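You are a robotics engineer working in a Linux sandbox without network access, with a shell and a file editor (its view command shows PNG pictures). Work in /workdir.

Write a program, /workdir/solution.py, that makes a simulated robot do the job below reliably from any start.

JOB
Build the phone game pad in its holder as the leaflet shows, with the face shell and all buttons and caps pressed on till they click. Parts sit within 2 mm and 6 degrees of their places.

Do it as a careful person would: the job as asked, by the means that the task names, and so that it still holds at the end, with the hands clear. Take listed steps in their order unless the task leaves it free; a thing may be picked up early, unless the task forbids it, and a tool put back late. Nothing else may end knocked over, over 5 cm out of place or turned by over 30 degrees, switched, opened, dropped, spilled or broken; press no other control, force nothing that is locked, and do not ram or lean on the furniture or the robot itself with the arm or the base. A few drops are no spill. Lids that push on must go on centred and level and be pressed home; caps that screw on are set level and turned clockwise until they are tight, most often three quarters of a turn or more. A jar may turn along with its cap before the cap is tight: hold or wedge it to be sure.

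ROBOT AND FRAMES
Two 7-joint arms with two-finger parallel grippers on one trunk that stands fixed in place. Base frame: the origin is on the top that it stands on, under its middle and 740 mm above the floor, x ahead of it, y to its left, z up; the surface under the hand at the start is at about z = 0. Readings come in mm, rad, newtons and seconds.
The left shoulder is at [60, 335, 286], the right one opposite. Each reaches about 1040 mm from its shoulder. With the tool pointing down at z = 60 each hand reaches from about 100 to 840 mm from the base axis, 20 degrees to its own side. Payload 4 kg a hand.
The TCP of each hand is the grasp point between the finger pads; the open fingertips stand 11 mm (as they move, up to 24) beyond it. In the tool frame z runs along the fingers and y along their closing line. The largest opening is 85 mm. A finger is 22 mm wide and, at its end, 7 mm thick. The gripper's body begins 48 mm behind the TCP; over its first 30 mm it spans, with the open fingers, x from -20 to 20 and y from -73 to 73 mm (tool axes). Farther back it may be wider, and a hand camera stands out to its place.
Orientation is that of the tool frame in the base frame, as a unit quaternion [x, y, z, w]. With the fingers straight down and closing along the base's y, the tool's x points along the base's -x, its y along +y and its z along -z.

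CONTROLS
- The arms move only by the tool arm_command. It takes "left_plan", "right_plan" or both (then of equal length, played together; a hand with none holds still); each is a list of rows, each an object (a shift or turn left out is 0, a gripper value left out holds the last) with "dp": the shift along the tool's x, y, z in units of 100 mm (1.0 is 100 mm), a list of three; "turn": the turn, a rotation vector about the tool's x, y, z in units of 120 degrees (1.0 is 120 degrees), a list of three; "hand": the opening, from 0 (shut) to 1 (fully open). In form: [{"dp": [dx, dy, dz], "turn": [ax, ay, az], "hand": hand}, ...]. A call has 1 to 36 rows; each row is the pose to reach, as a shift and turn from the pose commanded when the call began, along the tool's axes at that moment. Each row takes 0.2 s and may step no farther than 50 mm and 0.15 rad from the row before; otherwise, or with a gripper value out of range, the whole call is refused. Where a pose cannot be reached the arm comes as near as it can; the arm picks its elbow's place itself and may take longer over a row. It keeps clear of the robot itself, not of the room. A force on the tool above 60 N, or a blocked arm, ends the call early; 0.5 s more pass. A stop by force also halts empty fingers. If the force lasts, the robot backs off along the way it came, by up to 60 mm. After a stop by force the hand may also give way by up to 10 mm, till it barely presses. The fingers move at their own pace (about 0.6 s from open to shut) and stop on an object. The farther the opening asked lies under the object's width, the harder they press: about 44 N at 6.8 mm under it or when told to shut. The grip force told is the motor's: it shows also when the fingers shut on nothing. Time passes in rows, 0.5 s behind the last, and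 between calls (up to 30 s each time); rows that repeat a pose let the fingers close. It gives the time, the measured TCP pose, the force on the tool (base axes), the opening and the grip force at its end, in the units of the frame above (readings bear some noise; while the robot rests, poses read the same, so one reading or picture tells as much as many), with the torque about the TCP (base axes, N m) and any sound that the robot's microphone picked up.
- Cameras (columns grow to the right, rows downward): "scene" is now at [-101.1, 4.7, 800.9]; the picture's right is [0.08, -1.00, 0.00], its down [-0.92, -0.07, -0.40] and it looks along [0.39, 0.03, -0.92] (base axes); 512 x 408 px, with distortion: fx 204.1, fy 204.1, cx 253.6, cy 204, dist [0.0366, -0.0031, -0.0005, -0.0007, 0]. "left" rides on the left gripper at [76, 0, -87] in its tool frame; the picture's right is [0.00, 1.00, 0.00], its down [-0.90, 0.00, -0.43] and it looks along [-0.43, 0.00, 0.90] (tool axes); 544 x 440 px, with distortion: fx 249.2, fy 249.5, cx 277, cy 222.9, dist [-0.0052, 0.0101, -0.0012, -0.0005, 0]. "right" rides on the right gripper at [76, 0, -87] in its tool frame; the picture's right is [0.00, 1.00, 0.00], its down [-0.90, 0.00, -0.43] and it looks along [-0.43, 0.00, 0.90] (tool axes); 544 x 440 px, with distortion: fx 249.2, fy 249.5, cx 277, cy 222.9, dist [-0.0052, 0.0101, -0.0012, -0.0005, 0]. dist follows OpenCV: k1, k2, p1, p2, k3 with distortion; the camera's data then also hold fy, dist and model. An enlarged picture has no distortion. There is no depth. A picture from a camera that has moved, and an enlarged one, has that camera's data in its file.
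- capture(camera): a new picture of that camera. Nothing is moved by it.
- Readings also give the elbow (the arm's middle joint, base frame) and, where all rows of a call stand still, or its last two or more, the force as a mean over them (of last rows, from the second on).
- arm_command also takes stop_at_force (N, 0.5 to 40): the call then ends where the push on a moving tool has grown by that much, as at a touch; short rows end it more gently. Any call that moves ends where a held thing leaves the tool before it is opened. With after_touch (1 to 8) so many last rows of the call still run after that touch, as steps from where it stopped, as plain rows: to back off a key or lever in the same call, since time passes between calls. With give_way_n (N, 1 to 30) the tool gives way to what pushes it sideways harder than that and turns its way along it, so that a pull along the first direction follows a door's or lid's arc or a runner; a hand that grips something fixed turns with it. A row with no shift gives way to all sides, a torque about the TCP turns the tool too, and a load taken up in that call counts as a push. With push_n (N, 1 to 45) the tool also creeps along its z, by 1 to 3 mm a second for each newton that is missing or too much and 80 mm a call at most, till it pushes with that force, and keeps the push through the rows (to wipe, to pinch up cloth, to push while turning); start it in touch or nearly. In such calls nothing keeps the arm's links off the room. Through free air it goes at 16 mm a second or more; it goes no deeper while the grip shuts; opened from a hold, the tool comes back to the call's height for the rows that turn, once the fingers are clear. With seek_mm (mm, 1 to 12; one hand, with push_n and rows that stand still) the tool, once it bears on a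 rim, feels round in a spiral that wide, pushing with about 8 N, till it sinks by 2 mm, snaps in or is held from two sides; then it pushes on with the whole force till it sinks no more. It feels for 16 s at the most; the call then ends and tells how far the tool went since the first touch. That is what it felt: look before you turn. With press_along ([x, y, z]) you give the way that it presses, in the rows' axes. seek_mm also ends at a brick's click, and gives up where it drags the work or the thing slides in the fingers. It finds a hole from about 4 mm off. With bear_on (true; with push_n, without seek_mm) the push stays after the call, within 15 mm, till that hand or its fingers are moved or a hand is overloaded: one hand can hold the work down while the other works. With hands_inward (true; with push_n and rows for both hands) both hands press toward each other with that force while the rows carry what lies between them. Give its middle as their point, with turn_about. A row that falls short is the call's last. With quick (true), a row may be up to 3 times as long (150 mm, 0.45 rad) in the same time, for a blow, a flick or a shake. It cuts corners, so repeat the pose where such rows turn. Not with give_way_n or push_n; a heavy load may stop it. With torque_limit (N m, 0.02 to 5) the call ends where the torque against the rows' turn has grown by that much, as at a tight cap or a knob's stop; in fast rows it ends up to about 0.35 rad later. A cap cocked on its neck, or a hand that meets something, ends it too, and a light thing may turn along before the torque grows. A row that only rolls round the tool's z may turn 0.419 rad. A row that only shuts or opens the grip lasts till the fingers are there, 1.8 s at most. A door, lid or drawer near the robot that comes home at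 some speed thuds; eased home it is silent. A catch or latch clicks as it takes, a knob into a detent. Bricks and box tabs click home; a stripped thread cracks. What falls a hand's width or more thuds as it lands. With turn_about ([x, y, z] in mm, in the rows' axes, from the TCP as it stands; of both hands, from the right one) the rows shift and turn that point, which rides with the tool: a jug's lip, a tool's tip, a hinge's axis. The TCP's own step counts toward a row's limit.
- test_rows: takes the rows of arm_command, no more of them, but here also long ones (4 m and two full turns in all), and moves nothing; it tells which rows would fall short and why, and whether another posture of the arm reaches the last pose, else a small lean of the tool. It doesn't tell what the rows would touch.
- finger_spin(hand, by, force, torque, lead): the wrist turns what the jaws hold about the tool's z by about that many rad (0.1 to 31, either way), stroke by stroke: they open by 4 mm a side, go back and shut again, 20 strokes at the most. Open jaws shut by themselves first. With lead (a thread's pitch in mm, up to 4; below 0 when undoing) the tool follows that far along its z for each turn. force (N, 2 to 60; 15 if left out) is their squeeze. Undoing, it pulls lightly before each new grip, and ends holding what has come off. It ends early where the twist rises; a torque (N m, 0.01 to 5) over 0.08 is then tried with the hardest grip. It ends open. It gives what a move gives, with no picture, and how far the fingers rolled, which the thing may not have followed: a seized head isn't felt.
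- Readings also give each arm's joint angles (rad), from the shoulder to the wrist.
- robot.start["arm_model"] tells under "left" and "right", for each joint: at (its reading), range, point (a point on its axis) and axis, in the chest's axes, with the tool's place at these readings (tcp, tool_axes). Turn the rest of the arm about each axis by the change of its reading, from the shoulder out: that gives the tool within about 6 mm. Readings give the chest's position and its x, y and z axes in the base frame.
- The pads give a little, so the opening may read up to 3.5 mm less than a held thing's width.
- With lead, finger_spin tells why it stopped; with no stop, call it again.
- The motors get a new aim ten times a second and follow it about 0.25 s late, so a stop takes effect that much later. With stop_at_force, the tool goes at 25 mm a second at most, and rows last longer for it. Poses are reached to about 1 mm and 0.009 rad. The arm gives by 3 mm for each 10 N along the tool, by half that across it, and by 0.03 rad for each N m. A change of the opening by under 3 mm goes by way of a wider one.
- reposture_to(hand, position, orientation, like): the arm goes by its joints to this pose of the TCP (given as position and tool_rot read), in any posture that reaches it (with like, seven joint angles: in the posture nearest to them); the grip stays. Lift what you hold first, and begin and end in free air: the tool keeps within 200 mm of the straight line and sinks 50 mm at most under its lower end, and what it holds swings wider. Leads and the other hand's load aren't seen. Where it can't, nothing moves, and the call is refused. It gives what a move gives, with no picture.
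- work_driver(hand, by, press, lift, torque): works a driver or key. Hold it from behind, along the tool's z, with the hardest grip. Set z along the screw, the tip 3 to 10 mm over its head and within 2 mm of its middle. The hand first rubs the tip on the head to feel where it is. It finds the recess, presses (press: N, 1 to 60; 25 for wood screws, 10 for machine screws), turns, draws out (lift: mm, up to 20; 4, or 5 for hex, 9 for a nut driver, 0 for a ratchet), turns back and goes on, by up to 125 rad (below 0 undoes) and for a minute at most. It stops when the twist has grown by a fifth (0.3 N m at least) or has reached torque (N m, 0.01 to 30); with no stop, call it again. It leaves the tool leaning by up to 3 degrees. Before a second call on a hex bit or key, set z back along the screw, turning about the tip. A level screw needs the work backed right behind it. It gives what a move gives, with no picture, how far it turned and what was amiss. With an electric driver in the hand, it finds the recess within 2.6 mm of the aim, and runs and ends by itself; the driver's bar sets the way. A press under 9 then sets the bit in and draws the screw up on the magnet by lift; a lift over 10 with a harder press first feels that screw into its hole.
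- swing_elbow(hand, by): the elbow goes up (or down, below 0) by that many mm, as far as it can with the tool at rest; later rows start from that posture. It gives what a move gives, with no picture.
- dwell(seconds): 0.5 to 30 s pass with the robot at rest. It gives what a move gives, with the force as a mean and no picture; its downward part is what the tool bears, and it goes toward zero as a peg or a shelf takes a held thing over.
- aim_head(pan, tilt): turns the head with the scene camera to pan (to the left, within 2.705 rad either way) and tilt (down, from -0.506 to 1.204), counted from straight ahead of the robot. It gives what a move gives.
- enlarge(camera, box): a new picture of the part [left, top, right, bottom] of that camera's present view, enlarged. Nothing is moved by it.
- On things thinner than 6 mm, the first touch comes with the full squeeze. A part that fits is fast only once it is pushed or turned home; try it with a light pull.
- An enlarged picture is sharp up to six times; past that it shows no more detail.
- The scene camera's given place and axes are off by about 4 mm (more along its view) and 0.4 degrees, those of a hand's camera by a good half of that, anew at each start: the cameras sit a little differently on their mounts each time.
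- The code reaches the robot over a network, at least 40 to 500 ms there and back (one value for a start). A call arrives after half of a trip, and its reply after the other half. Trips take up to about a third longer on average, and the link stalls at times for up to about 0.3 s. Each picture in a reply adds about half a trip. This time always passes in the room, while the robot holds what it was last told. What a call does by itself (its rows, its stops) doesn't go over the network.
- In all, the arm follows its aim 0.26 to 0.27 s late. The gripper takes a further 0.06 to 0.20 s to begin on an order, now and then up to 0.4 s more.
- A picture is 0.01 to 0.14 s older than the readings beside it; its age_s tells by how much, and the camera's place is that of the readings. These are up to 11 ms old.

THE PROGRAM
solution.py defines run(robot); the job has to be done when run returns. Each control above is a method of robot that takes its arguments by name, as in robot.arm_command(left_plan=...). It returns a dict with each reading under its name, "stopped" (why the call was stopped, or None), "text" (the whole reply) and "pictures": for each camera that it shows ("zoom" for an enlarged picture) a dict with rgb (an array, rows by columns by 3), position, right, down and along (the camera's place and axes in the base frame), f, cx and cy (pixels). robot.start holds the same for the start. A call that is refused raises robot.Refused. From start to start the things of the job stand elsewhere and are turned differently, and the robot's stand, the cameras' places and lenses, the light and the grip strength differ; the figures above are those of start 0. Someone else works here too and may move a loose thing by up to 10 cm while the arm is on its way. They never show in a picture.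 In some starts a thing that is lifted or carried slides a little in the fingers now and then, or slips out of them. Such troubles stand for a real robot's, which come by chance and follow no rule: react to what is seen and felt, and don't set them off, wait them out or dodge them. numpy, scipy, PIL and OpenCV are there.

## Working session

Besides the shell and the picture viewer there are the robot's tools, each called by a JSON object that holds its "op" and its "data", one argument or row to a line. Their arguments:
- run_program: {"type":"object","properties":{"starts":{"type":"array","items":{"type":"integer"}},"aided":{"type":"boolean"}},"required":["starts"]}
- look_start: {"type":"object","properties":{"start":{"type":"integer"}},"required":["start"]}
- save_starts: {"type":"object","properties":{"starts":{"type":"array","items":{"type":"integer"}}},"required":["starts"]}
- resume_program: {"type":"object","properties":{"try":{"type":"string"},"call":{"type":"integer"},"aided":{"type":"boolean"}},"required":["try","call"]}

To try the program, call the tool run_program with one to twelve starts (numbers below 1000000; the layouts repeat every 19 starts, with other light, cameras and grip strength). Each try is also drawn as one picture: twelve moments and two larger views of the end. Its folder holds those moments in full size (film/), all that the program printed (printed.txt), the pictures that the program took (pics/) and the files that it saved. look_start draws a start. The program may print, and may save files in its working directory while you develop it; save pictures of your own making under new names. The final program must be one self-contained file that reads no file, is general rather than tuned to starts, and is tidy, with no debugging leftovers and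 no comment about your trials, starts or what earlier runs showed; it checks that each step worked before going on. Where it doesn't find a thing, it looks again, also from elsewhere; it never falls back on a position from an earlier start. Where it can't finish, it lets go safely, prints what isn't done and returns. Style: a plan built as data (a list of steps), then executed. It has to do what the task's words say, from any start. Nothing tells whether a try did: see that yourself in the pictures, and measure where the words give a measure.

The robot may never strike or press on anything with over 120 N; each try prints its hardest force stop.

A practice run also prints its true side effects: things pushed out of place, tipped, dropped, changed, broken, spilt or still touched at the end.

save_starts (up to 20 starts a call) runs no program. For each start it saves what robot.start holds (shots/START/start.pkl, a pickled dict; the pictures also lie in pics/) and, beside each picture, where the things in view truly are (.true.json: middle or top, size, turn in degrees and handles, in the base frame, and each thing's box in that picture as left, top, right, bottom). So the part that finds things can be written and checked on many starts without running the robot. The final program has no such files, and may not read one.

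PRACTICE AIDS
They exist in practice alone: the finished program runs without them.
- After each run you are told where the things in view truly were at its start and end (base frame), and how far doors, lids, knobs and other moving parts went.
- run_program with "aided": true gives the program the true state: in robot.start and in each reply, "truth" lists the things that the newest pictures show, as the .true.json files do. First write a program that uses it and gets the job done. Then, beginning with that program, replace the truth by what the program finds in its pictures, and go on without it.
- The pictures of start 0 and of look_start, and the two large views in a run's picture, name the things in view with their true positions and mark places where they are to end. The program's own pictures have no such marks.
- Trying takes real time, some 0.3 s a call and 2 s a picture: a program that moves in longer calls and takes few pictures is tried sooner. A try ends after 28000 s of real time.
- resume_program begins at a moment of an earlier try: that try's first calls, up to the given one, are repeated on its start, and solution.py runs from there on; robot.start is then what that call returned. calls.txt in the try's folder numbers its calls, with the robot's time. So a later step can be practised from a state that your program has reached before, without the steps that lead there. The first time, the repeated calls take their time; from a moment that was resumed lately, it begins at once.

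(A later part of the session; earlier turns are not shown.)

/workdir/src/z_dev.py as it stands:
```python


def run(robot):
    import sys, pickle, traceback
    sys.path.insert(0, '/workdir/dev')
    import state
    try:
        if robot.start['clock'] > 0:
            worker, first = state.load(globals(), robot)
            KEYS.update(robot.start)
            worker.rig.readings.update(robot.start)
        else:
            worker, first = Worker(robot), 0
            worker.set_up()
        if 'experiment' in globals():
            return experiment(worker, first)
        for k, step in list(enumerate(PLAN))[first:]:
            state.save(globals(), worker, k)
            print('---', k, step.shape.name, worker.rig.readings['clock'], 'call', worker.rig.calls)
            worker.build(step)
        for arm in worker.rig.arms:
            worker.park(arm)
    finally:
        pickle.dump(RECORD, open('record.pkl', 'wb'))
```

```bash
cd /workdir && wc -l src/*.py && cat build.sh && ls runs | tail -12
```

```text
  182 src/a_head.py
  176 src/b_parts.py
  270 src/c_vision.py
  238 src/d_robot.py
  120 src/e_table.py
  230 src/f_plan.py
  345 src/g_work.py
   24 src/z_dev.py
 1585 total
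#!/bin/bash
# build.sh [final | extra.py]: dev/core.py always has the #D lines; solution.py has them (and the dev driver) unless "final"
cd /workdir; cat src/[a-y]_*.py > dev/core.py
if [ "$1" = final ]; then grep -v '#D$' dev/core.py | python3 -c "
import sys,re
s=sys.stdin.read(); s=re.sub(r'\n{4,}','\n\n\n',s); print(s.rstrip())" > solution.py
else cat dev/core.py src/z_dev.py $1 > solution.py; fi
010_start0
011_start0
012_start0
012_start3
013_start0
014_start0
015_start20
015_start21
015_start22
015_start23
015_start24
015_start25
```

```bash
cd /workdir && cat src/a_head.py src/b_parts.py
```

```text
"""Builds the phone game pad in its holder, step by step as the leaflet shows.

Lengths are in mm and angles in rad; poses are 4 x 4 matrices in the base frame.
A part's frame has its origin in the middle of its underside. In the built pad, x runs
toward the play buttons and y away from the thumb sticks.
"""
import re
from collections import Counter, namedtuple
from copy import copy
from dataclasses import dataclass, field
from functools import lru_cache
from itertools import product

import cv2
import numpy as np
from scipy import ndimage
from scipy.spatial.transform import Rotation

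PI = np.pi
np.set_printoptions(suppress=True, precision=2, linewidth=160)  #D
RECORD = []  #D


def log(*words):  #D
    print(' ', *[('%.2f' % w) if isinstance(w, (float, np.floating)) else w for w in words], flush=True)  #D


class Trouble(Exception):
    """Something did not go as it should."""


class Slip(Trouble):
    """The held thing has left the fingers."""


# ---------------------------------------------------------------- geometry

def pose(x=0.0, y=0.0, z=0.0, yaw=0.0):
    c, s = np.cos(yaw), np.sin(yaw)
    return np.array([[c, -s, 0, x], [s, c, 0, y], [0, 0, 1, z], [0, 0, 0, 1.0]])


def twist(v):
    """The pose made of the shift v[:3] and the rotation vector v[3:]."""
    m = np.eye(4)
    m[:3, 3] = v[:3]
    m[:3, :3] = cv2.Rodrigues(np.array(v[3:6], float))[0]
    return m


def untwist(m):
    return np.r_[m[:3, 3], Rotation.from_matrix(m[:3, :3]).as_rotvec()]


def inv(m):
    return np.linalg.inv(m)


def between(a, b, share):
    return a @ twist(share * untwist(inv(a) @ b))


def carry(m, points):
    return np.asarray(points, float) @ m[:3, :3].T + m[:3, 3]


def yaw_of(m):
    return np.arctan2(m[1, 0], m[0, 0])


def wrap(angle, period=2 * PI):
    return (angle + period / 2) % period - period / 2


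def norm(v):
    return np.linalg.norm(v, axis=-1)


def apart(a, b):
    """The level distance of two poses."""
    return norm(a[:2, 3] - b[:2, 3])


def rounded(length, width, radius=0.0, x=0.0, y=0.0):
    """The outline of a rectangle with round corners, anticlockwise."""
    points = []
    for k, (sx, sy) in enumerate(((1, 1), (-1, 1), (-1, -1), (1, -1))):
        for a in np.linspace(0, PI / 2, 7 if radius > 1.5 else 2) + k * PI / 2:
            points.append((x + sx * (length / 2 - radius) + radius * np.cos(a),
                           y + sy * (width / 2 - radius) + radius * np.sin(a)))
    points = np.array(points)
    return points[norm(points - np.roll(points, 1, 0)) > 1e-6]


def circle(radius, x=0.0, y=0.0, corners=24):
    a = np.arange(corners) * 2 * PI / corners
    return np.c_[x + radius * np.cos(a), y + radius * np.sin(a)]


class Prism:
    """A solid over a convex outline, from one height to another."""

    def __init__(self, outline, low, high):
        self.outline, self.low, self.high = outline, low, high
        side = np.roll(outline, -1, 0) - outline
        out = np.c_[side[:, 1], -side[:, 0], np.zeros(len(side))] / norm(side)[:, None]
        self.normals = np.r_[out, [[0, 0, 1], [0, 0, -1]]]
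        self.offsets = np.r_[(out[:, :2] * outline).sum(1), high, -low]
        self.corners = np.array([(*p, z) for z in (low, high) for p in outline])
        self.bounds = self.corners.min(0), self.corners.max(0)

    def at(self, place):
        """The same solid, moved to a pose."""
        moved = copy(self)
        moved.normals = self.normals @ place[:3, :3].T
        moved.offsets = self.offsets + moved.normals @ place[:3, 3]
        moved.corners = carry(place, self.corners)
        moved.bounds = moved.corners.min(0), moved.corners.max(0)
        return moved

    def distance(self, points):
        """About how far the points lie outside."""
        d = points @ self.normals.T - self.offsets
        side, end = d[..., :-2].max(-1), d[..., -2:].max(-1)
        return np.where((side > 0) & (end > 0), np.hypot(side, end), np.maximum(side, end))

    def hides(self, points, eye, margin=-0.15):
        """Whether the solid, grown by the margin, stands between the points and the eye."""
        depth = self.offsets + margin - points @ self.normals.T
        rate = (eye - points) @ self.normals.T
        t = depth / np.where(np.abs(rate) < 1e-9, 1e-9, rate)
        enter = np.where(rate < -1e-9, t, 0).max(1)
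        leave = np.where(rate >= -1e-9, t, 1).min(1)
        return enter < leave


def box(x0, x1, y0, y1, z0, z1):
    return Prism(np.array([(x0, y0), (x1, y0), (x1, y1), (x0, y1)], float), z0, z1)


def rod(a, b, radius, beyond=0.0):
    """A round bar from a to b that reaches a little beyond both."""
    a, b = np.array(a, float), np.array(b, float)
    along = (b - a) / norm(b - a)
    side = np.cross(along, np.eye(3)[np.abs(along).argmin()])
    side /= norm(side)
    place = np.eye(4)
    place[:3] = np.c_[side, np.cross(along, side), along, a]
    return Prism(circle(radius * 1.02, corners=12), -beyond, norm(b - a) + beyond).at(place)


def clearance(points, solids, enough):
    """The least distance of the points from the solids, up to as much as is enough."""
    low, high = points.min(0) - enough, points.max(0) + enough
    near = [s for s in solids if (s.bounds[0] < high).all() and (s.bounds[1] > low).all()]
    return min([enough] + [s.distance(points).min() for s in near])


def rim(outline, z, facing=0, closed=True, gap=1.5):
    """Sample points along an edge, as rows of place (3), direction (3) and facing (1).

    Facing 1 marks an edge that is seen only from outside the outline, -1 only from inside.
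    """
    ends = np.r_[outline, outline[:1]] if closed else np.asarray(outline, float)
    way = np.r_[0, np.cumsum(norm(np.diff(ends, axis=0)))]
    count = max(int(way[-1] / gap), 2)
    s = (np.arange(count) + 0.5) * way[-1] / count
    k = np.searchsorted(way, s) - 1
    along = (ends[k + 1] - ends[k]) / (way[k + 1] - way[k])[:, None]
    place = ends[k] + along * (s - way[k])[:, None]
    return np.c_[place, np.full(count, z), along, np.zeros(count), np.full(count, facing)]


def line(x0, y0, x1, y1, z, facing=0, gap=1.5):
    return rim([(x0, y0), (x1, y1)], z, facing, False, gap)


def mirrored(edge):
    """The edge with its three mirror images about the x and y axes."""
    return np.vstack([edge * [sx, sy, 1, sy, sx, 1, 1] for sx in (1, -1) for sy in (1, -1)])


# ---------------------------------------------------------------- the parts

# A tint is a colour against the mat's, in logarithms: brightness, then red and blue less green.
WHITE, SILVER, GREY = (0.48, 0.10, 0.05), (0.31, 0.09, 0.07), (-0.07, 0.09, 0.11)
SLATE, BLACK, GREEN = (-0.40, 0.10, 0.11), (-0.68, 0.11, 0.08), (-0.27, -0.50, -0.27)
ORANGE, BRASS, RED = (-0.05, 0.63, -0.65), (-0.15, 0.32, -0.75), (-0.65, 1.10, 0.0)
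BLUE, GOLD = (0.40, -0.15, 0.15), (0.30, 0.28, -1.25)


@dataclass(eq=False)
class Shape:
    """A kind of thing: what it looks like and how the fingers can take it."""
    name: str
    body: Prism                   # a solid that encloses it
    solids: list                  # what stands up from it, hiding edges or barring fingers
    edges: list
    patches: list                 # tints, each with points that have it; the main one first
    period: float = 2 * PI        # the turn that maps it on itself; 0 if it is round
    spans: tuple = ()             # turns of the hand with the width between the fingers; the best first
    tip: float = 0.0              # the height of the fingertips over its underside in a grip
    rest: float = 0.0             # the height of the stand that it comes on
    even: tuple = ()              # sets of points that look even only if it lies the right way round

    def __post_init__(self):
        self.groups = self.edges  #D
        self.edges = np.vstack(self.edges)
        self.height, self.radius = self.body.high, norm(self.body.outline).max()
        self.large = self.radius > 50


def spots(outline, z):
    return np.c_[outline, np.full(len(outline), z)]


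def block(name, length, width, radius, height, tint, tip):
    body = Prism(rounded(length, width, radius), 0, height)
    gap = np.clip(length / 25, 0.5, 1)
    edges = [rim(body.outline, height - 0.4, 0, gap=gap), rim(body.outline, 0.5, 1, gap=gap)]
    return Shape(name, body, [body], edges, [(tint, spots(body.outline[::2] * 0.5, height))],
                 PI if length > width else 0, ((0, width), (PI / 2, length)), tip)


def holder_shape():
    plate = rounded(200, 110, 7)
    walls = [Prism(rounded(45, 4.7, 0, x, y), 12, 17.6) for x in (-52.7, 52.7) for y in (-32.9, 32.9)]
    walls += [Prism(rounded(4.7, 61, 0, x, 0), 12, 17.6) for x in (-72.9, 72.9)]
    edges = [rim(plate, 12, -1, gap=4),
             *[mirrored(line(74, 35.3, 31, 35.3, z, facing)) for z, facing in ((17.6, -1), (12, 1))],
             *[mirrored(line(75.25, 0, 75.25, 34, z, facing)) for z, facing in ((17.6, -1), (12, 1))]]
    patches = [(SLATE, spots(rounded(176, 88, 9), 12)), (ORANGE, mirrored(line(35, 33, 70, 33, 17, gap=8))[:, :3])]
    return Shape('holder', Prism(plate, 0, 12), walls, edges, patches, PI)


def lower_shape():
    outline = rounded(139.6, 59.6, 19.8)
    posts = [Prism(circle(3, x, y), 2, 12) for x in (-29, 29) for y in (-22, 22)]
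    pins = [Prism(circle(2.1, x, -22), 12, 17.5) for x in (-29, 29)]
    edges = [rim(outline, 10.4, -1, gap=2.5), rim(rounded(140, 60, 20), 0.3, 1, gap=2.5),
             rim(rounded(136, 56, 18), 2, -1, gap=2.5),
             mirrored(line(21.4, 0, 21.4, 14, 2, -1)), mirrored(line(22.9, 0, 22.9, 15, 4.4, -1)),
             mirrored(line(21, 14.4, 12, 14.4, 2, -1)), mirrored(line(22, 15.9, 12, 15.9, 4.4, -1)),
             mirrored(line(50, 12.4, 39, 12.4, 2, -1)), mirrored(line(52, 13.9, 37, 13.9, 4.4, -1)),
             np.vstack([rim(p.outline, 12, 0, gap=1) for p in posts])]
    tops = [spots(np.r_[circle(1, x, 22), circle(2, x, 22)], 12) for x in (-29, 29)]
    return Shape('lower shell', Prism(outline, 0, 12), posts + pins, edges, [(GREY, spots(rounded(116, 16, 8), 2))],
                 spans=((0, 60),), tip=2.5, even=tops)


def board_shape():
    outline = rounded(135, 55, 18)
    switches = [Prism(rounded(13.5, 5.5, 0, x, y), 1.6, 6.6) for x, y in ((-34, 22.5), (0, 14), (34, 22.5))]
    brackets = [Prism(rounded(19.8, 19.8, 0, x, -12), 1.6, 4.2) for x in (-16.3, 16.3)]
    edges = [rim(outline, 1.5, -1, gap=2.5), rim(outline, 0, 1, gap=2.5),
             *[rim(s.outline, 6.6, 0, gap=1) for s in switches],
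             *[rim(circle(2.6, x, -22), 1.6, 0, gap=1) for x in (-29, 29)],
             *[rim(circle(2.4, x, -2), 4, 0, gap=1) for x in (-46, 46)]]
    return Shape('circuit board', Prism(outline, 0, 6.6), switches + brackets, edges,
                 [(GREEN, spots(rounded(126, 44, 16), 1.6))], spans=((0, 55),), tip=-1.0, rest=11)


def face_shape():
    holes = [rounded(23.2, 7.2, 2.5, -34, 22.4), rounded(23.2, 7.2, 2.5, 34, 22.4), rounded(14.8, 8.8, 4.3, 0, 13.9),
             circle(6, -16.4, -12), circle(6, 16.4, -12), circle(6.4, -45.8, -2)]
    buttons = [(34.4, -2), (46, 9.6), (57.6, -2), (46, -13.6)]
    outline = rounded(140, 60, 20)
    edges = [rim(outline, 16, 0, gap=2.5), *[rim(h, 15.8, 1) for h in holes], *[rim(h, 13.4, -1) for h in holes],
             *[rim(circle(7.1, *b), 16.4) for b in buttons]]
    patches = [(WHITE, spots([(x, 4) for x in range(-30, 21, 5)] + [(x, -25) for x in range(-45, 46, 15)], 16))]
    return Shape('face shell', Prism(outline, 0, 16.4), [], edges, patches, spans=((0, 60),), tip=5.0)


def battery_shape():
    shape = block('battery', 41.7, 27.7, 2, 8, WHITE, 2.8)
    shape.patches.append((GOLD, spots([(-18.3, y) for y in (-8, 0, 8)], 8)))
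    shape.period = 2 * PI
    return shape


def motor_shape():
    base, clamp = Prism(rounded(12, 24, 0.8), 0, 2.5), Prism(rounded(12, 8, 0.8, 0, -4), 0, 9.7)
    edges = [rim(base.outline, 0.4, 1, gap=0.7), rim(base.outline, 2.2, -1, gap=0.7), rim(clamp.outline, 9.4, gap=0.7)]
    patches = [(BLACK, spots(rounded(7, 4, 1, 0, -4), 9.7)), (BRASS, spots(rounded(4, 2, 0.5, 0, 8), 8))]
    return Shape('rumble motor', Prism(base.outline, 0, 9.7), [base, clamp, Prism(rounded(8, 22.5), 2.5, 9)],
                 edges, patches, spans=((PI / 2, 12), (0, 24)), tip=3.2)


def stick_shape():
    cube = Prism(rounded(15.7, 15.7, 0.6), 0, 8)
    edges = [rim(cube.outline, 7.8, gap=0.7), rim(cube.outline, 0.4, 1, gap=0.7), rim(circle(5.5), 8, gap=0.7)]
    patches = [(SILVER, spots(rounded(12.5, 12.5, 0.8), 8)), (ORANGE, spots(circle(3.8, corners=8), 8))]
    return Shape('stick module', Prism(cube.outline, 0, 16), [cube, Prism(circle(2), 8, 16)], edges, patches,
                 PI / 2, ((0, 16),), 3.5)


def rubber_shape():
    body = Prism(circle(16.5, corners=48), 0, 5)
    edges = [rim(body.outline, 5, gap=1), rim(body.outline, 0, 1, gap=1), rim(circle(2.7), 5, gap=0.7)]
    return Shape('contact rubber', body, [body], edges, [(BLUE, spots(circle(10, corners=8), 5))],
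                 0, ((0, 33),), 1.3, rest=11)


def cap_shape():
    disc = Prism(circle(9, corners=48), 7, 14.6)
    edges = [rim(disc.outline, 14.2, -1, gap=0.7), rim(disc.outline, 7, 1, gap=0.7)]
    return Shape('thumb cap', Prism(circle(9), 0, 14.6), [disc], edges, [(BLACK, spots(circle(6, corners=8), 14.6))],
                 0, ((0, 18),), 8.5)


def cross_shape():
    arms = [Prism(rounded(25, 8, 1), 9, 14.6), Prism(rounded(8, 25, 1), 9, 14.6)]
    edges = np.vstack([rim(arm.outline, z, facing, gap=0.7) for arm in arms for z, facing in ((14.35, -1), (9, 1))])
    return Shape('direction cross', Prism(circle(13), 0, 14.6), arms, [edges[np.abs(edges[:, :2]).max(1) > 4.5]],
                 [(BLACK, spots(circle(9, corners=4), 14.6))], PI / 2, ((0, 25),), 9.8)


HOLDER, LOWER, BOARD, FACE, BATTERY = holder_shape(), lower_shape(), board_shape(), face_shape(), battery_shape()
MOTOR, STICK, RUBBER, CAP, CROSS = motor_shape(), stick_shape(), rubber_shape(), cap_shape(), cross_shape()
BAR = block('shoulder bar', 22, 6, 2, 12, ORANGE, 7.0)
HOME = block('home button', 14, 8, 3.9, 11, RED, 6.0)
TEAL = block('teal button', 10, 10, 5, 12, (0.13, -0.85, 0.03), 7.0)
PURPLE = block('purple button', 10, 10, 5, 12, (-0.48, 0.54, 0.80), 7.0)
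YELLOW = block('yellow button', 10, 10, 5, 12, GOLD, 7.0)
PINK = block('pink button', 10, 10, 5, 12, (0.0, 0.52, 0.27), 7.0)


# ---------------------------------------------------------------- the plan

# A part goes to its seat in the frame of the part that it goes onto, and starts to fit in at the given
# depth over the seat. The fingers let go of it at the given height over the seat, and press it on
# with the given force if it has to click.
Step = namedtuple('Step', 'shape onto seat depth let_go press', defaults=(0.0, 0.0))

PLAN = [
    Step(LOWER, HOLDER, pose(0, 0, 12), 6),
    Step(BATTERY, LOWER, pose(0, 0, 2), 3),
    Step(MOTOR, LOWER, pose(-44.5, 0, 2.2), 3),
    Step(MOTOR, LOWER, pose(44.5, 0, 2.2), 3),
    Step(BOARD, LOWER, pose(0, 0, 12.5), 6),
    Step(RUBBER, BOARD, pose(-46, -2, 1.6), 3),
    Step(RUBBER, BOARD, pose(46, -2, 1.6), 3),
    Step(STICK, BOARD, pose(-16.3, -12, 1.9), 3),
    Step(STICK, BOARD, pose(16.3, -12, 1.9), 3),
    Step(FACE, LOWER, pose(0, 0, 10.8), 11, 0.0, 15),
    Step(HOME, FACE, pose(0, 13.9, 9.4), 7, 3.0, 8),
    Step(BAR, FACE, pose(-34, 22.4, 8.8), 7.5, 2.8, 8),
    Step(BAR, FACE, pose(34, 22.4, 8.8), 7.5, 2.8, 8),
    Step(PURPLE, FACE, pose(46, 9.6, 9.3), 7, 2.3, 8),
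    Step(TEAL, FACE, pose(34.4, -2, 9.3), 7, 2.3, 8),
    Step(PINK, FACE, pose(46, -13.6, 9.3), 7, 2.3, 8),
    Step(YELLOW, FACE, pose(57.6, -2, 9.3), 7, 2.3, 8),
    Step(CROSS, FACE, pose(-45.8, -2, 9.3), 7, 0.0, 8),
    Step(CAP, FACE, pose(-16.35, -12, 13.0), 7, 0.0, 8),
    Step(CAP, FACE, pose(16.35, -12, 13.0), 7, 0.0, 8),
]
```

```bash
cd /workdir && cat src/c_vision.py
```

```text
# ---------------------------------------------------------------- seeing

class View:
    """An undistorted picture with its camera's pose."""

    def __init__(self, picture, correction=np.eye(4)):
        self.rgb = picture['rgb']
        self.told = np.eye(4)
        self.told[:3] = np.array([picture[k] for k in ('right', 'down', 'along', 'position')]).T
        self.camera = self.told @ correction
        self.f, self.centre = picture['f'], np.array([picture['cx'], picture['cy']])
        self.size = np.array(self.rgb.shape[1::-1])
        self.blockers = []

    @property
    def eye(self):
        return self.camera[:3, 3]

    def project(self, points):
        v = (points - self.eye) @ self.camera[:3, :3]
        return self.f * v[..., :2] / np.maximum(v[..., 2:], 1.0) + self.centre

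    def shows(self, points, border=3):
        uv = self.project(points)
        seen = ((uv > border) & (uv < self.size - 1 - border)).all(-1)
        for solid in self.blockers:
            seen &= ~solid.hides(points, self.eye, 0.7)
        return seen

    def sample(self, uv, image):
        uv = uv.astype(np.float32)
        return cv2.remap(image, uv[..., 0], uv[..., 1], cv2.INTER_LINEAR, borderMode=cv2.BORDER_REPLICATE)

    def smoothed(self, sigma):
        return cv2.GaussianBlur(self.rgb.astype(np.float32), (0, 0), sigma)

    def scale(self, point):
        """Pixels for each mm at this point."""
        return self.f / ((point - self.eye) @ self.camera[:3, 2])


def tints_of(rgb):
    log = np.log(np.float32(rgb) + 10)
    return np.stack([log[..., 1], log[..., 0] - log[..., 1], log[..., 2] - log[..., 1]], -1)


def likeness(tints, tint):
    """From 0 to 1: how well the tints match one, which glare may have made paler and brighter."""
    neutral = np.float32([0.10, 0.07])
    hue, seen = np.float32(tint[1:]) - neutral, tints[..., 1:] - neutral
    full = np.clip(seen @ hue / (hue @ hue + 1e-6), 0.45 if norm(hue) > 0.1 else 1.0, 1.3)
    off = norm(seen - full[..., None] * hue) / (0.045 + 0.12 * norm(hue))
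    light = (tints[..., 0] - tint[0] - 0.5 * norm(hue) * np.maximum(1 - full, 0)) / (0.24 + 0.1 * norm(hue))
    return np.exp(-0.5 * (off ** 2 + light ** 2))


def visible_edges(view, shape, place):
    """The points and directions, in the shape's frame, of those edges that the view shows."""
    edges = shape.edges
    eye = carry(inv(place), view.eye)
    ray = eye - edges[:, :3]
    outward = (ray[:, 0] * edges[:, 4] - ray[:, 1] * edges[:, 3]) / norm(ray)
    edges = edges[(edges[:, 6] == 0) | (edges[:, 6] * outward > 0.06)]
    for solid in shape.solids:
        edges = edges[~solid.hides(edges[:, :3], eye)]
    edges = edges[view.shows(carry(place, edges[:, :3]))]
    return edges[:, :3], edges[:, 3:6]


def search(view, shape, guess, reach, turn):
    """The upright pose, within this reach and turn of the guess, at which the edges match best."""
    scale = view.scale(guess[:3, 3])
    grain = max(reach / 22, 0.3, 0.8 / scale)
    steps = int(reach / grain)
    half = int((shape.radius + 1.2 * shape.height) / grain) + steps + 4
    level = guess[2, 3] + shape.height
    axis = np.arange(-half, half + 1) * grain
    xs, ys = np.meshgrid(guess[0, 3] + axis, guess[1, 3] + axis, indexing='ij')
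    uv = view.project(np.dstack([xs, ys, np.full_like(xs, level)]))
    flat = np.log(view.sample(uv, view.smoothed(max(0.6, 0.6 * grain * scale))) + 15)
    gx, gy = np.gradient(flat, axis=(0, 1))
    slopes = np.array([norm(gx * np.cos(a) + gy * np.sin(a)) for a in np.arange(16) * PI / 16])
    slopes = np.maximum(slopes - np.roll(slopes, 8, 0), 0)
    maps = [cv2.GaussianBlur((s / (s + 0.03)).astype(np.float32), (0, 0), 0.9) for s in slopes]
    turn = min(turn, shape.period / 2)
    best = (guess, 0.0)
    for yaw in np.linspace(-turn, turn, 2 * int(np.ceil(turn * shape.radius / grain / 2)) + 1):
        place = guess @ pose(yaw=yaw)
        points, along = visible_edges(view, shape, place)
        if len(points) < len(shape.edges) / 8:
            continue
        ray, along = carry(place, points) - view.eye, along @ place[:3, :3].T
        flat = view.eye + ray * (level - view.eye[2]) / ray[:, 2:]
        cells = np.round((flat[:, :2] - guess[:2, 3]) / grain).astype(int) + half - steps
        cells = np.clip(cells, 0, 2 * (half - steps))
        bins = np.round((np.arctan2(along[:, 1], along[:, 0]) + PI / 2) * 16 / PI).astype(int) % 16
        total = sum(maps[b][i:i + 2 * steps + 1, j:j + 2 * steps + 1] for b, (i, j) in zip(bins, cells))
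        i, j = np.unravel_index(total.argmax(), total.shape)
        if total[i, j] / len(points) > best[1]:
            best = (pose((i - steps) * grain, (j - steps) * grain) @ place, total[i, j] / len(points))
    return best


def edge_offsets(view, shape, place, reach):
    """Looks for the shape's edges in the picture, up to reach to either side of each.

    Gives the edges' points, their normals in the picture, the pixels found and a weight for each.
    """
    points, along = visible_edges(view, shape, place)
    if len(points) < 8:
        raise Trouble('the %s is out of view' % shape.name)
    uv = view.project(carry(place, points))
    tangent = view.project(carry(place, points + 0.3 * along)) - uv
    normal = tangent[:, ::-1] * [1, -1] / norm(tangent)[:, None]
    span = max(reach * view.scale(place[:3, 3]), 1.5)
    s = np.arange(-np.ceil(span) - 2, np.ceil(span) + 2.1, 0.5)
    image = view.smoothed(max(0.8, span / 7))
    across = uv[:, None] + s[:, None] * normal[:, None]
    profile = np.mean([view.sample(across + k * tangent[:, None], image) for k in (-1, 0, 1)], 0)
    slope = norm(profile[:, 2:] - profile[:, :-2])
    slope /= norm(profile.mean(1))[:, None] + 20
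    s = s[1:-1]
    peak = (slope[:, 1:-1] >= slope[:, :-2]) & (slope[:, 1:-1] > slope[:, 2:])
    k = (peak * slope[:, 1:-1] * np.exp(-(s[1:-1] / span) ** 2)).argmax(1) + 1
    before, top, after = (slope[np.arange(len(k)), k + d] for d in (-1, 0, 1))
    offset = s[k] + np.clip(0.25 * (before - after) / (before - 2 * top + after - 1e-9), -0.5, 0.5)
    weight = top ** 2 / (top ** 2 + 0.012 ** 2) * peak.any(1)
    return points, normal, uv + offset[:, None] * normal, weight


def solve(misfit, weight, spread, tolerance):
    """Robust least squares for small changes; spread is how large each change may be expected."""
    x = np.zeros(len(spread))
    now = misfit(x)
    slope = np.array([(misfit(d * 1e-3) - now) * 1e3 for d in np.diag(spread)]).T
    for _ in range(6):
        w = weight / (1 + ((now + slope @ x) / tolerance) ** 2) / tolerance ** 2
        x = -np.linalg.solve(slope.T @ (slope * w[:, None]) + np.eye(len(x)), slope.T @ (w * now))
    return x * spread


UPRIGHT = (3, 3, 0, 0, 0, 0.1)
FREE = (3, 3, 3, 0.1, 0.1, 0.1)


def fit(view, shape, place, spread=UPRIGHT, reaches=(1.2, 0.8, 0.5, 0.4)):
    """Fits the shape's pose to the picture; also gives the share of its edges that were found."""
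    spread = np.array(spread) * [1, 1, 1, 1, 1, shape.period > 0]
    scale = view.scale(place[:3, 3])
    for reach in reaches:
        points, normal, found, weight = edge_offsets(view, shape, place, reach)

        def misfit(x):
            return ((view.project(carry(place @ twist(x), points)) - found) * normal).sum(1) / scale

        change = solve(misfit, weight, spread, reach / 2)
        share = np.mean(weight * (np.abs(misfit(change)) < max(0.35, 1.0 / scale)))
        place = place @ twist(change)
    return place, share


def recognise(view, shape, guess, reach, turn):
    """The pose of a shape that lies near the guess, or turned by half, and the share of its edges found."""
    found = []
    for half in (0, PI) if shape.period > PI else (0,):
        place, share = fit(view, shape, search(view, shape, guess @ pose(yaw=half), reach, turn)[0])
        greys = [view.sample(view.project(carry(place, points))[None], view.smoothed(1)).sum(-1) for points in shape.even]
        doubt = 0.03 * half / PI + 3 * sum(grey.std() / grey.mean() for grey in greys)
        found.append((share - doubt, place, share))
    log('recognise', shape.name, [round(f[0], 2) for f in found])  #D
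    return max(found, key=lambda f: f[0])[1:]


def calibrate(views, shape, place, freedom, trust=1.0):
    """The correction of a camera's mount and the shape's pose, from views of a fixed thing."""
    correction, edges = np.eye(4), []
    spread = np.r_[4, 4, 4, 0.007, 0.007, 0.007, freedom]
    for view in views:
        own, share = fit(view, shape, search(view, shape, place, 25, 0.06)[0], FREE, (3, 2, 1.2, 0.8, 0.5))
        if share < 0.4:
            raise Trouble('the %s is not seen well' % shape.name)
        edges.append(edge_offsets(view, shape, own, 0.5))
    for tolerance in (5, 1, 0.3, 0.2):
        def misfit(x):
            rows = []
            for view, (points, normal, found, _) in zip(views, edges):
                view.camera = view.told @ correction @ twist(x[:6])
                seen = view.project(carry(place @ twist(x[6:]), points))
                rows.append(((seen - found) * normal).sum(1) / view.scale(place[:3, 3]))
            return np.concatenate(rows)

        change = solve(misfit, trust * np.concatenate([e[3] for e in edges]), spread, tolerance)
        rest = np.median(np.abs(misfit(change)))
        correction, place = correction @ twist(change[:6]), place @ twist(change[6:])
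    return correction, place, rest


AHEAD, BEHIND, ASIDE = 800, 60, 900
CELL_X, CELL_Y = np.mgrid[AHEAD:-BEHIND:-2, ASIDE:-ASIDE:-2] - 0.5


class Overhead(View):
    """Pictures taken from one place, joined into a view straight down with a pixel for each mm of table.

    Its maps have a cell for each 2 mm; free marks the cells in which the table is in plain sight.
    """

    def __init__(self, views, hiding):
        x, y, z = views[0].eye
        rgb = np.zeros((AHEAD + BEHIND, 2 * ASIDE, 3), np.uint8)
        super().__init__({'rgb': rgb, 'right': (0, -1, 0), 'down': (-1, 0, 0), 'along': (0, 0, -1),
                          'position': (x, y, z), 'f': z, 'cx': ASIDE - y, 'cy': AHEAD - x})
        shown = np.zeros(rgb.shape[:2], bool)
        for view in views:
            lens = np.array([[view.f, 0, view.centre[0]], [0, view.f, view.centre[1]], [0, 0, 1]])
            mapping = lens @ view.camera[:3, :3].T @ [[0, -1, AHEAD - x], [-1, 0, ASIDE - y], [0, 0, -z]]
            source = np.dstack([view.rgb, np.pad(np.full(view.size[::-1] - 4, 255, np.uint8), 2)])
            flat = cv2.warpPerspective(source, mapping, rgb.shape[1::-1], flags=cv2.INTER_LINEAR | cv2.WARP_INVERSE_MAP)
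            inside = flat[..., 3] == 255
            rgb[inside] = flat[inside, :3]
            shown |= inside
        self.tints = tints_of(cv2.resize(rgb, None, fx=0.5, fy=0.5, interpolation=cv2.INTER_AREA))
        self.free = shown[::2, ::2] & shown[1::2, 1::2]
        self.cover(hiding, 6)
        self.plain = None

    def silhouette(self, solids, margin):
        mask = np.zeros(self.free.shape, np.uint8)
        for solid in solids:
            if solid.bounds[0][2] < self.eye[2] - 30:
                corners = np.minimum(solid.corners, [np.inf, np.inf, self.eye[2] - 30])
                cv2.fillConvexPoly(mask, cv2.convexHull(np.int32(self.project(corners) / 2)), 1)
        return cv2.dilate(mask, np.ones((margin + 1, margin + 1))) > 0

    def cover(self, solids, margin):
        self.free &= ~self.silhouette(solids, margin)

    def level(self, sure):
        """Takes the mat's colour and shading out of the tints; most of the sure cells show the mat."""
        usual = np.median(self.tints[self.free & sure], 0)
        off = cv2.blur(self.tints, (3, 3)) - usual
        self.plain = self.free & (norm(off[..., 1:]) < 0.055) & (np.abs(off[..., 0]) < 0.7)
        weight = np.float32(ndimage.binary_erosion(self.plain, iterations=2))[..., None]
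        total = cv2.GaussianBlur(np.dstack([off * weight, weight]), (0, 0), 14)
        self.tints = self.tints - usual - total[..., :3] / (total[..., 3:] + 1e-3)

    def colour_match(self, shape, place):
        """How well the picture has the shape's colours at this pose."""
        matches = []
        for tint, points in shape.patches:
            uv = (self.project(carry(place, points))[None] - 0.5) / 2
            matches.append(np.median(likeness(self.sample(uv, self.tints), tint)))
        return np.mean(matches)

    def sightings(self, shape, count):
        """Up to count places at which the shape may lie, each with a score from 0 to 1."""
        tint, points = shape.patches[0]
        alike = cv2.GaussianBlur(np.float32(likeness(self.tints, tint) * self.free), (0, 0), shape.radius / 6 + 0.5)
        peaks = np.argwhere((alike > 0.12) & (alike == ndimage.maximum_filter(alike, int(shape.radius) + 2)))
        found = []
        for cell in sorted(map(tuple, peaks), key=lambda c: -alike[c])[:count]:
            ray = np.array([CELL_X[cell], CELL_Y[cell], 0]) - self.eye
            x, y, _ = self.eye + ray * (1 - (shape.rest + points[0, 2]) / self.eye[2])
            place, edges = search(self, shape, pose(x, y, shape.rest), 4 + 0.4 * shape.radius, PI)
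            turns = (0, PI) if shape.period > PI and len(shape.patches) > 1 else (0,)
            colour, turn = max((self.colour_match(shape, place @ pose(yaw=t)), t) for t in turns)
            found.append((edges * np.sqrt(colour), place @ pose(yaw=turn)))
        return found
```

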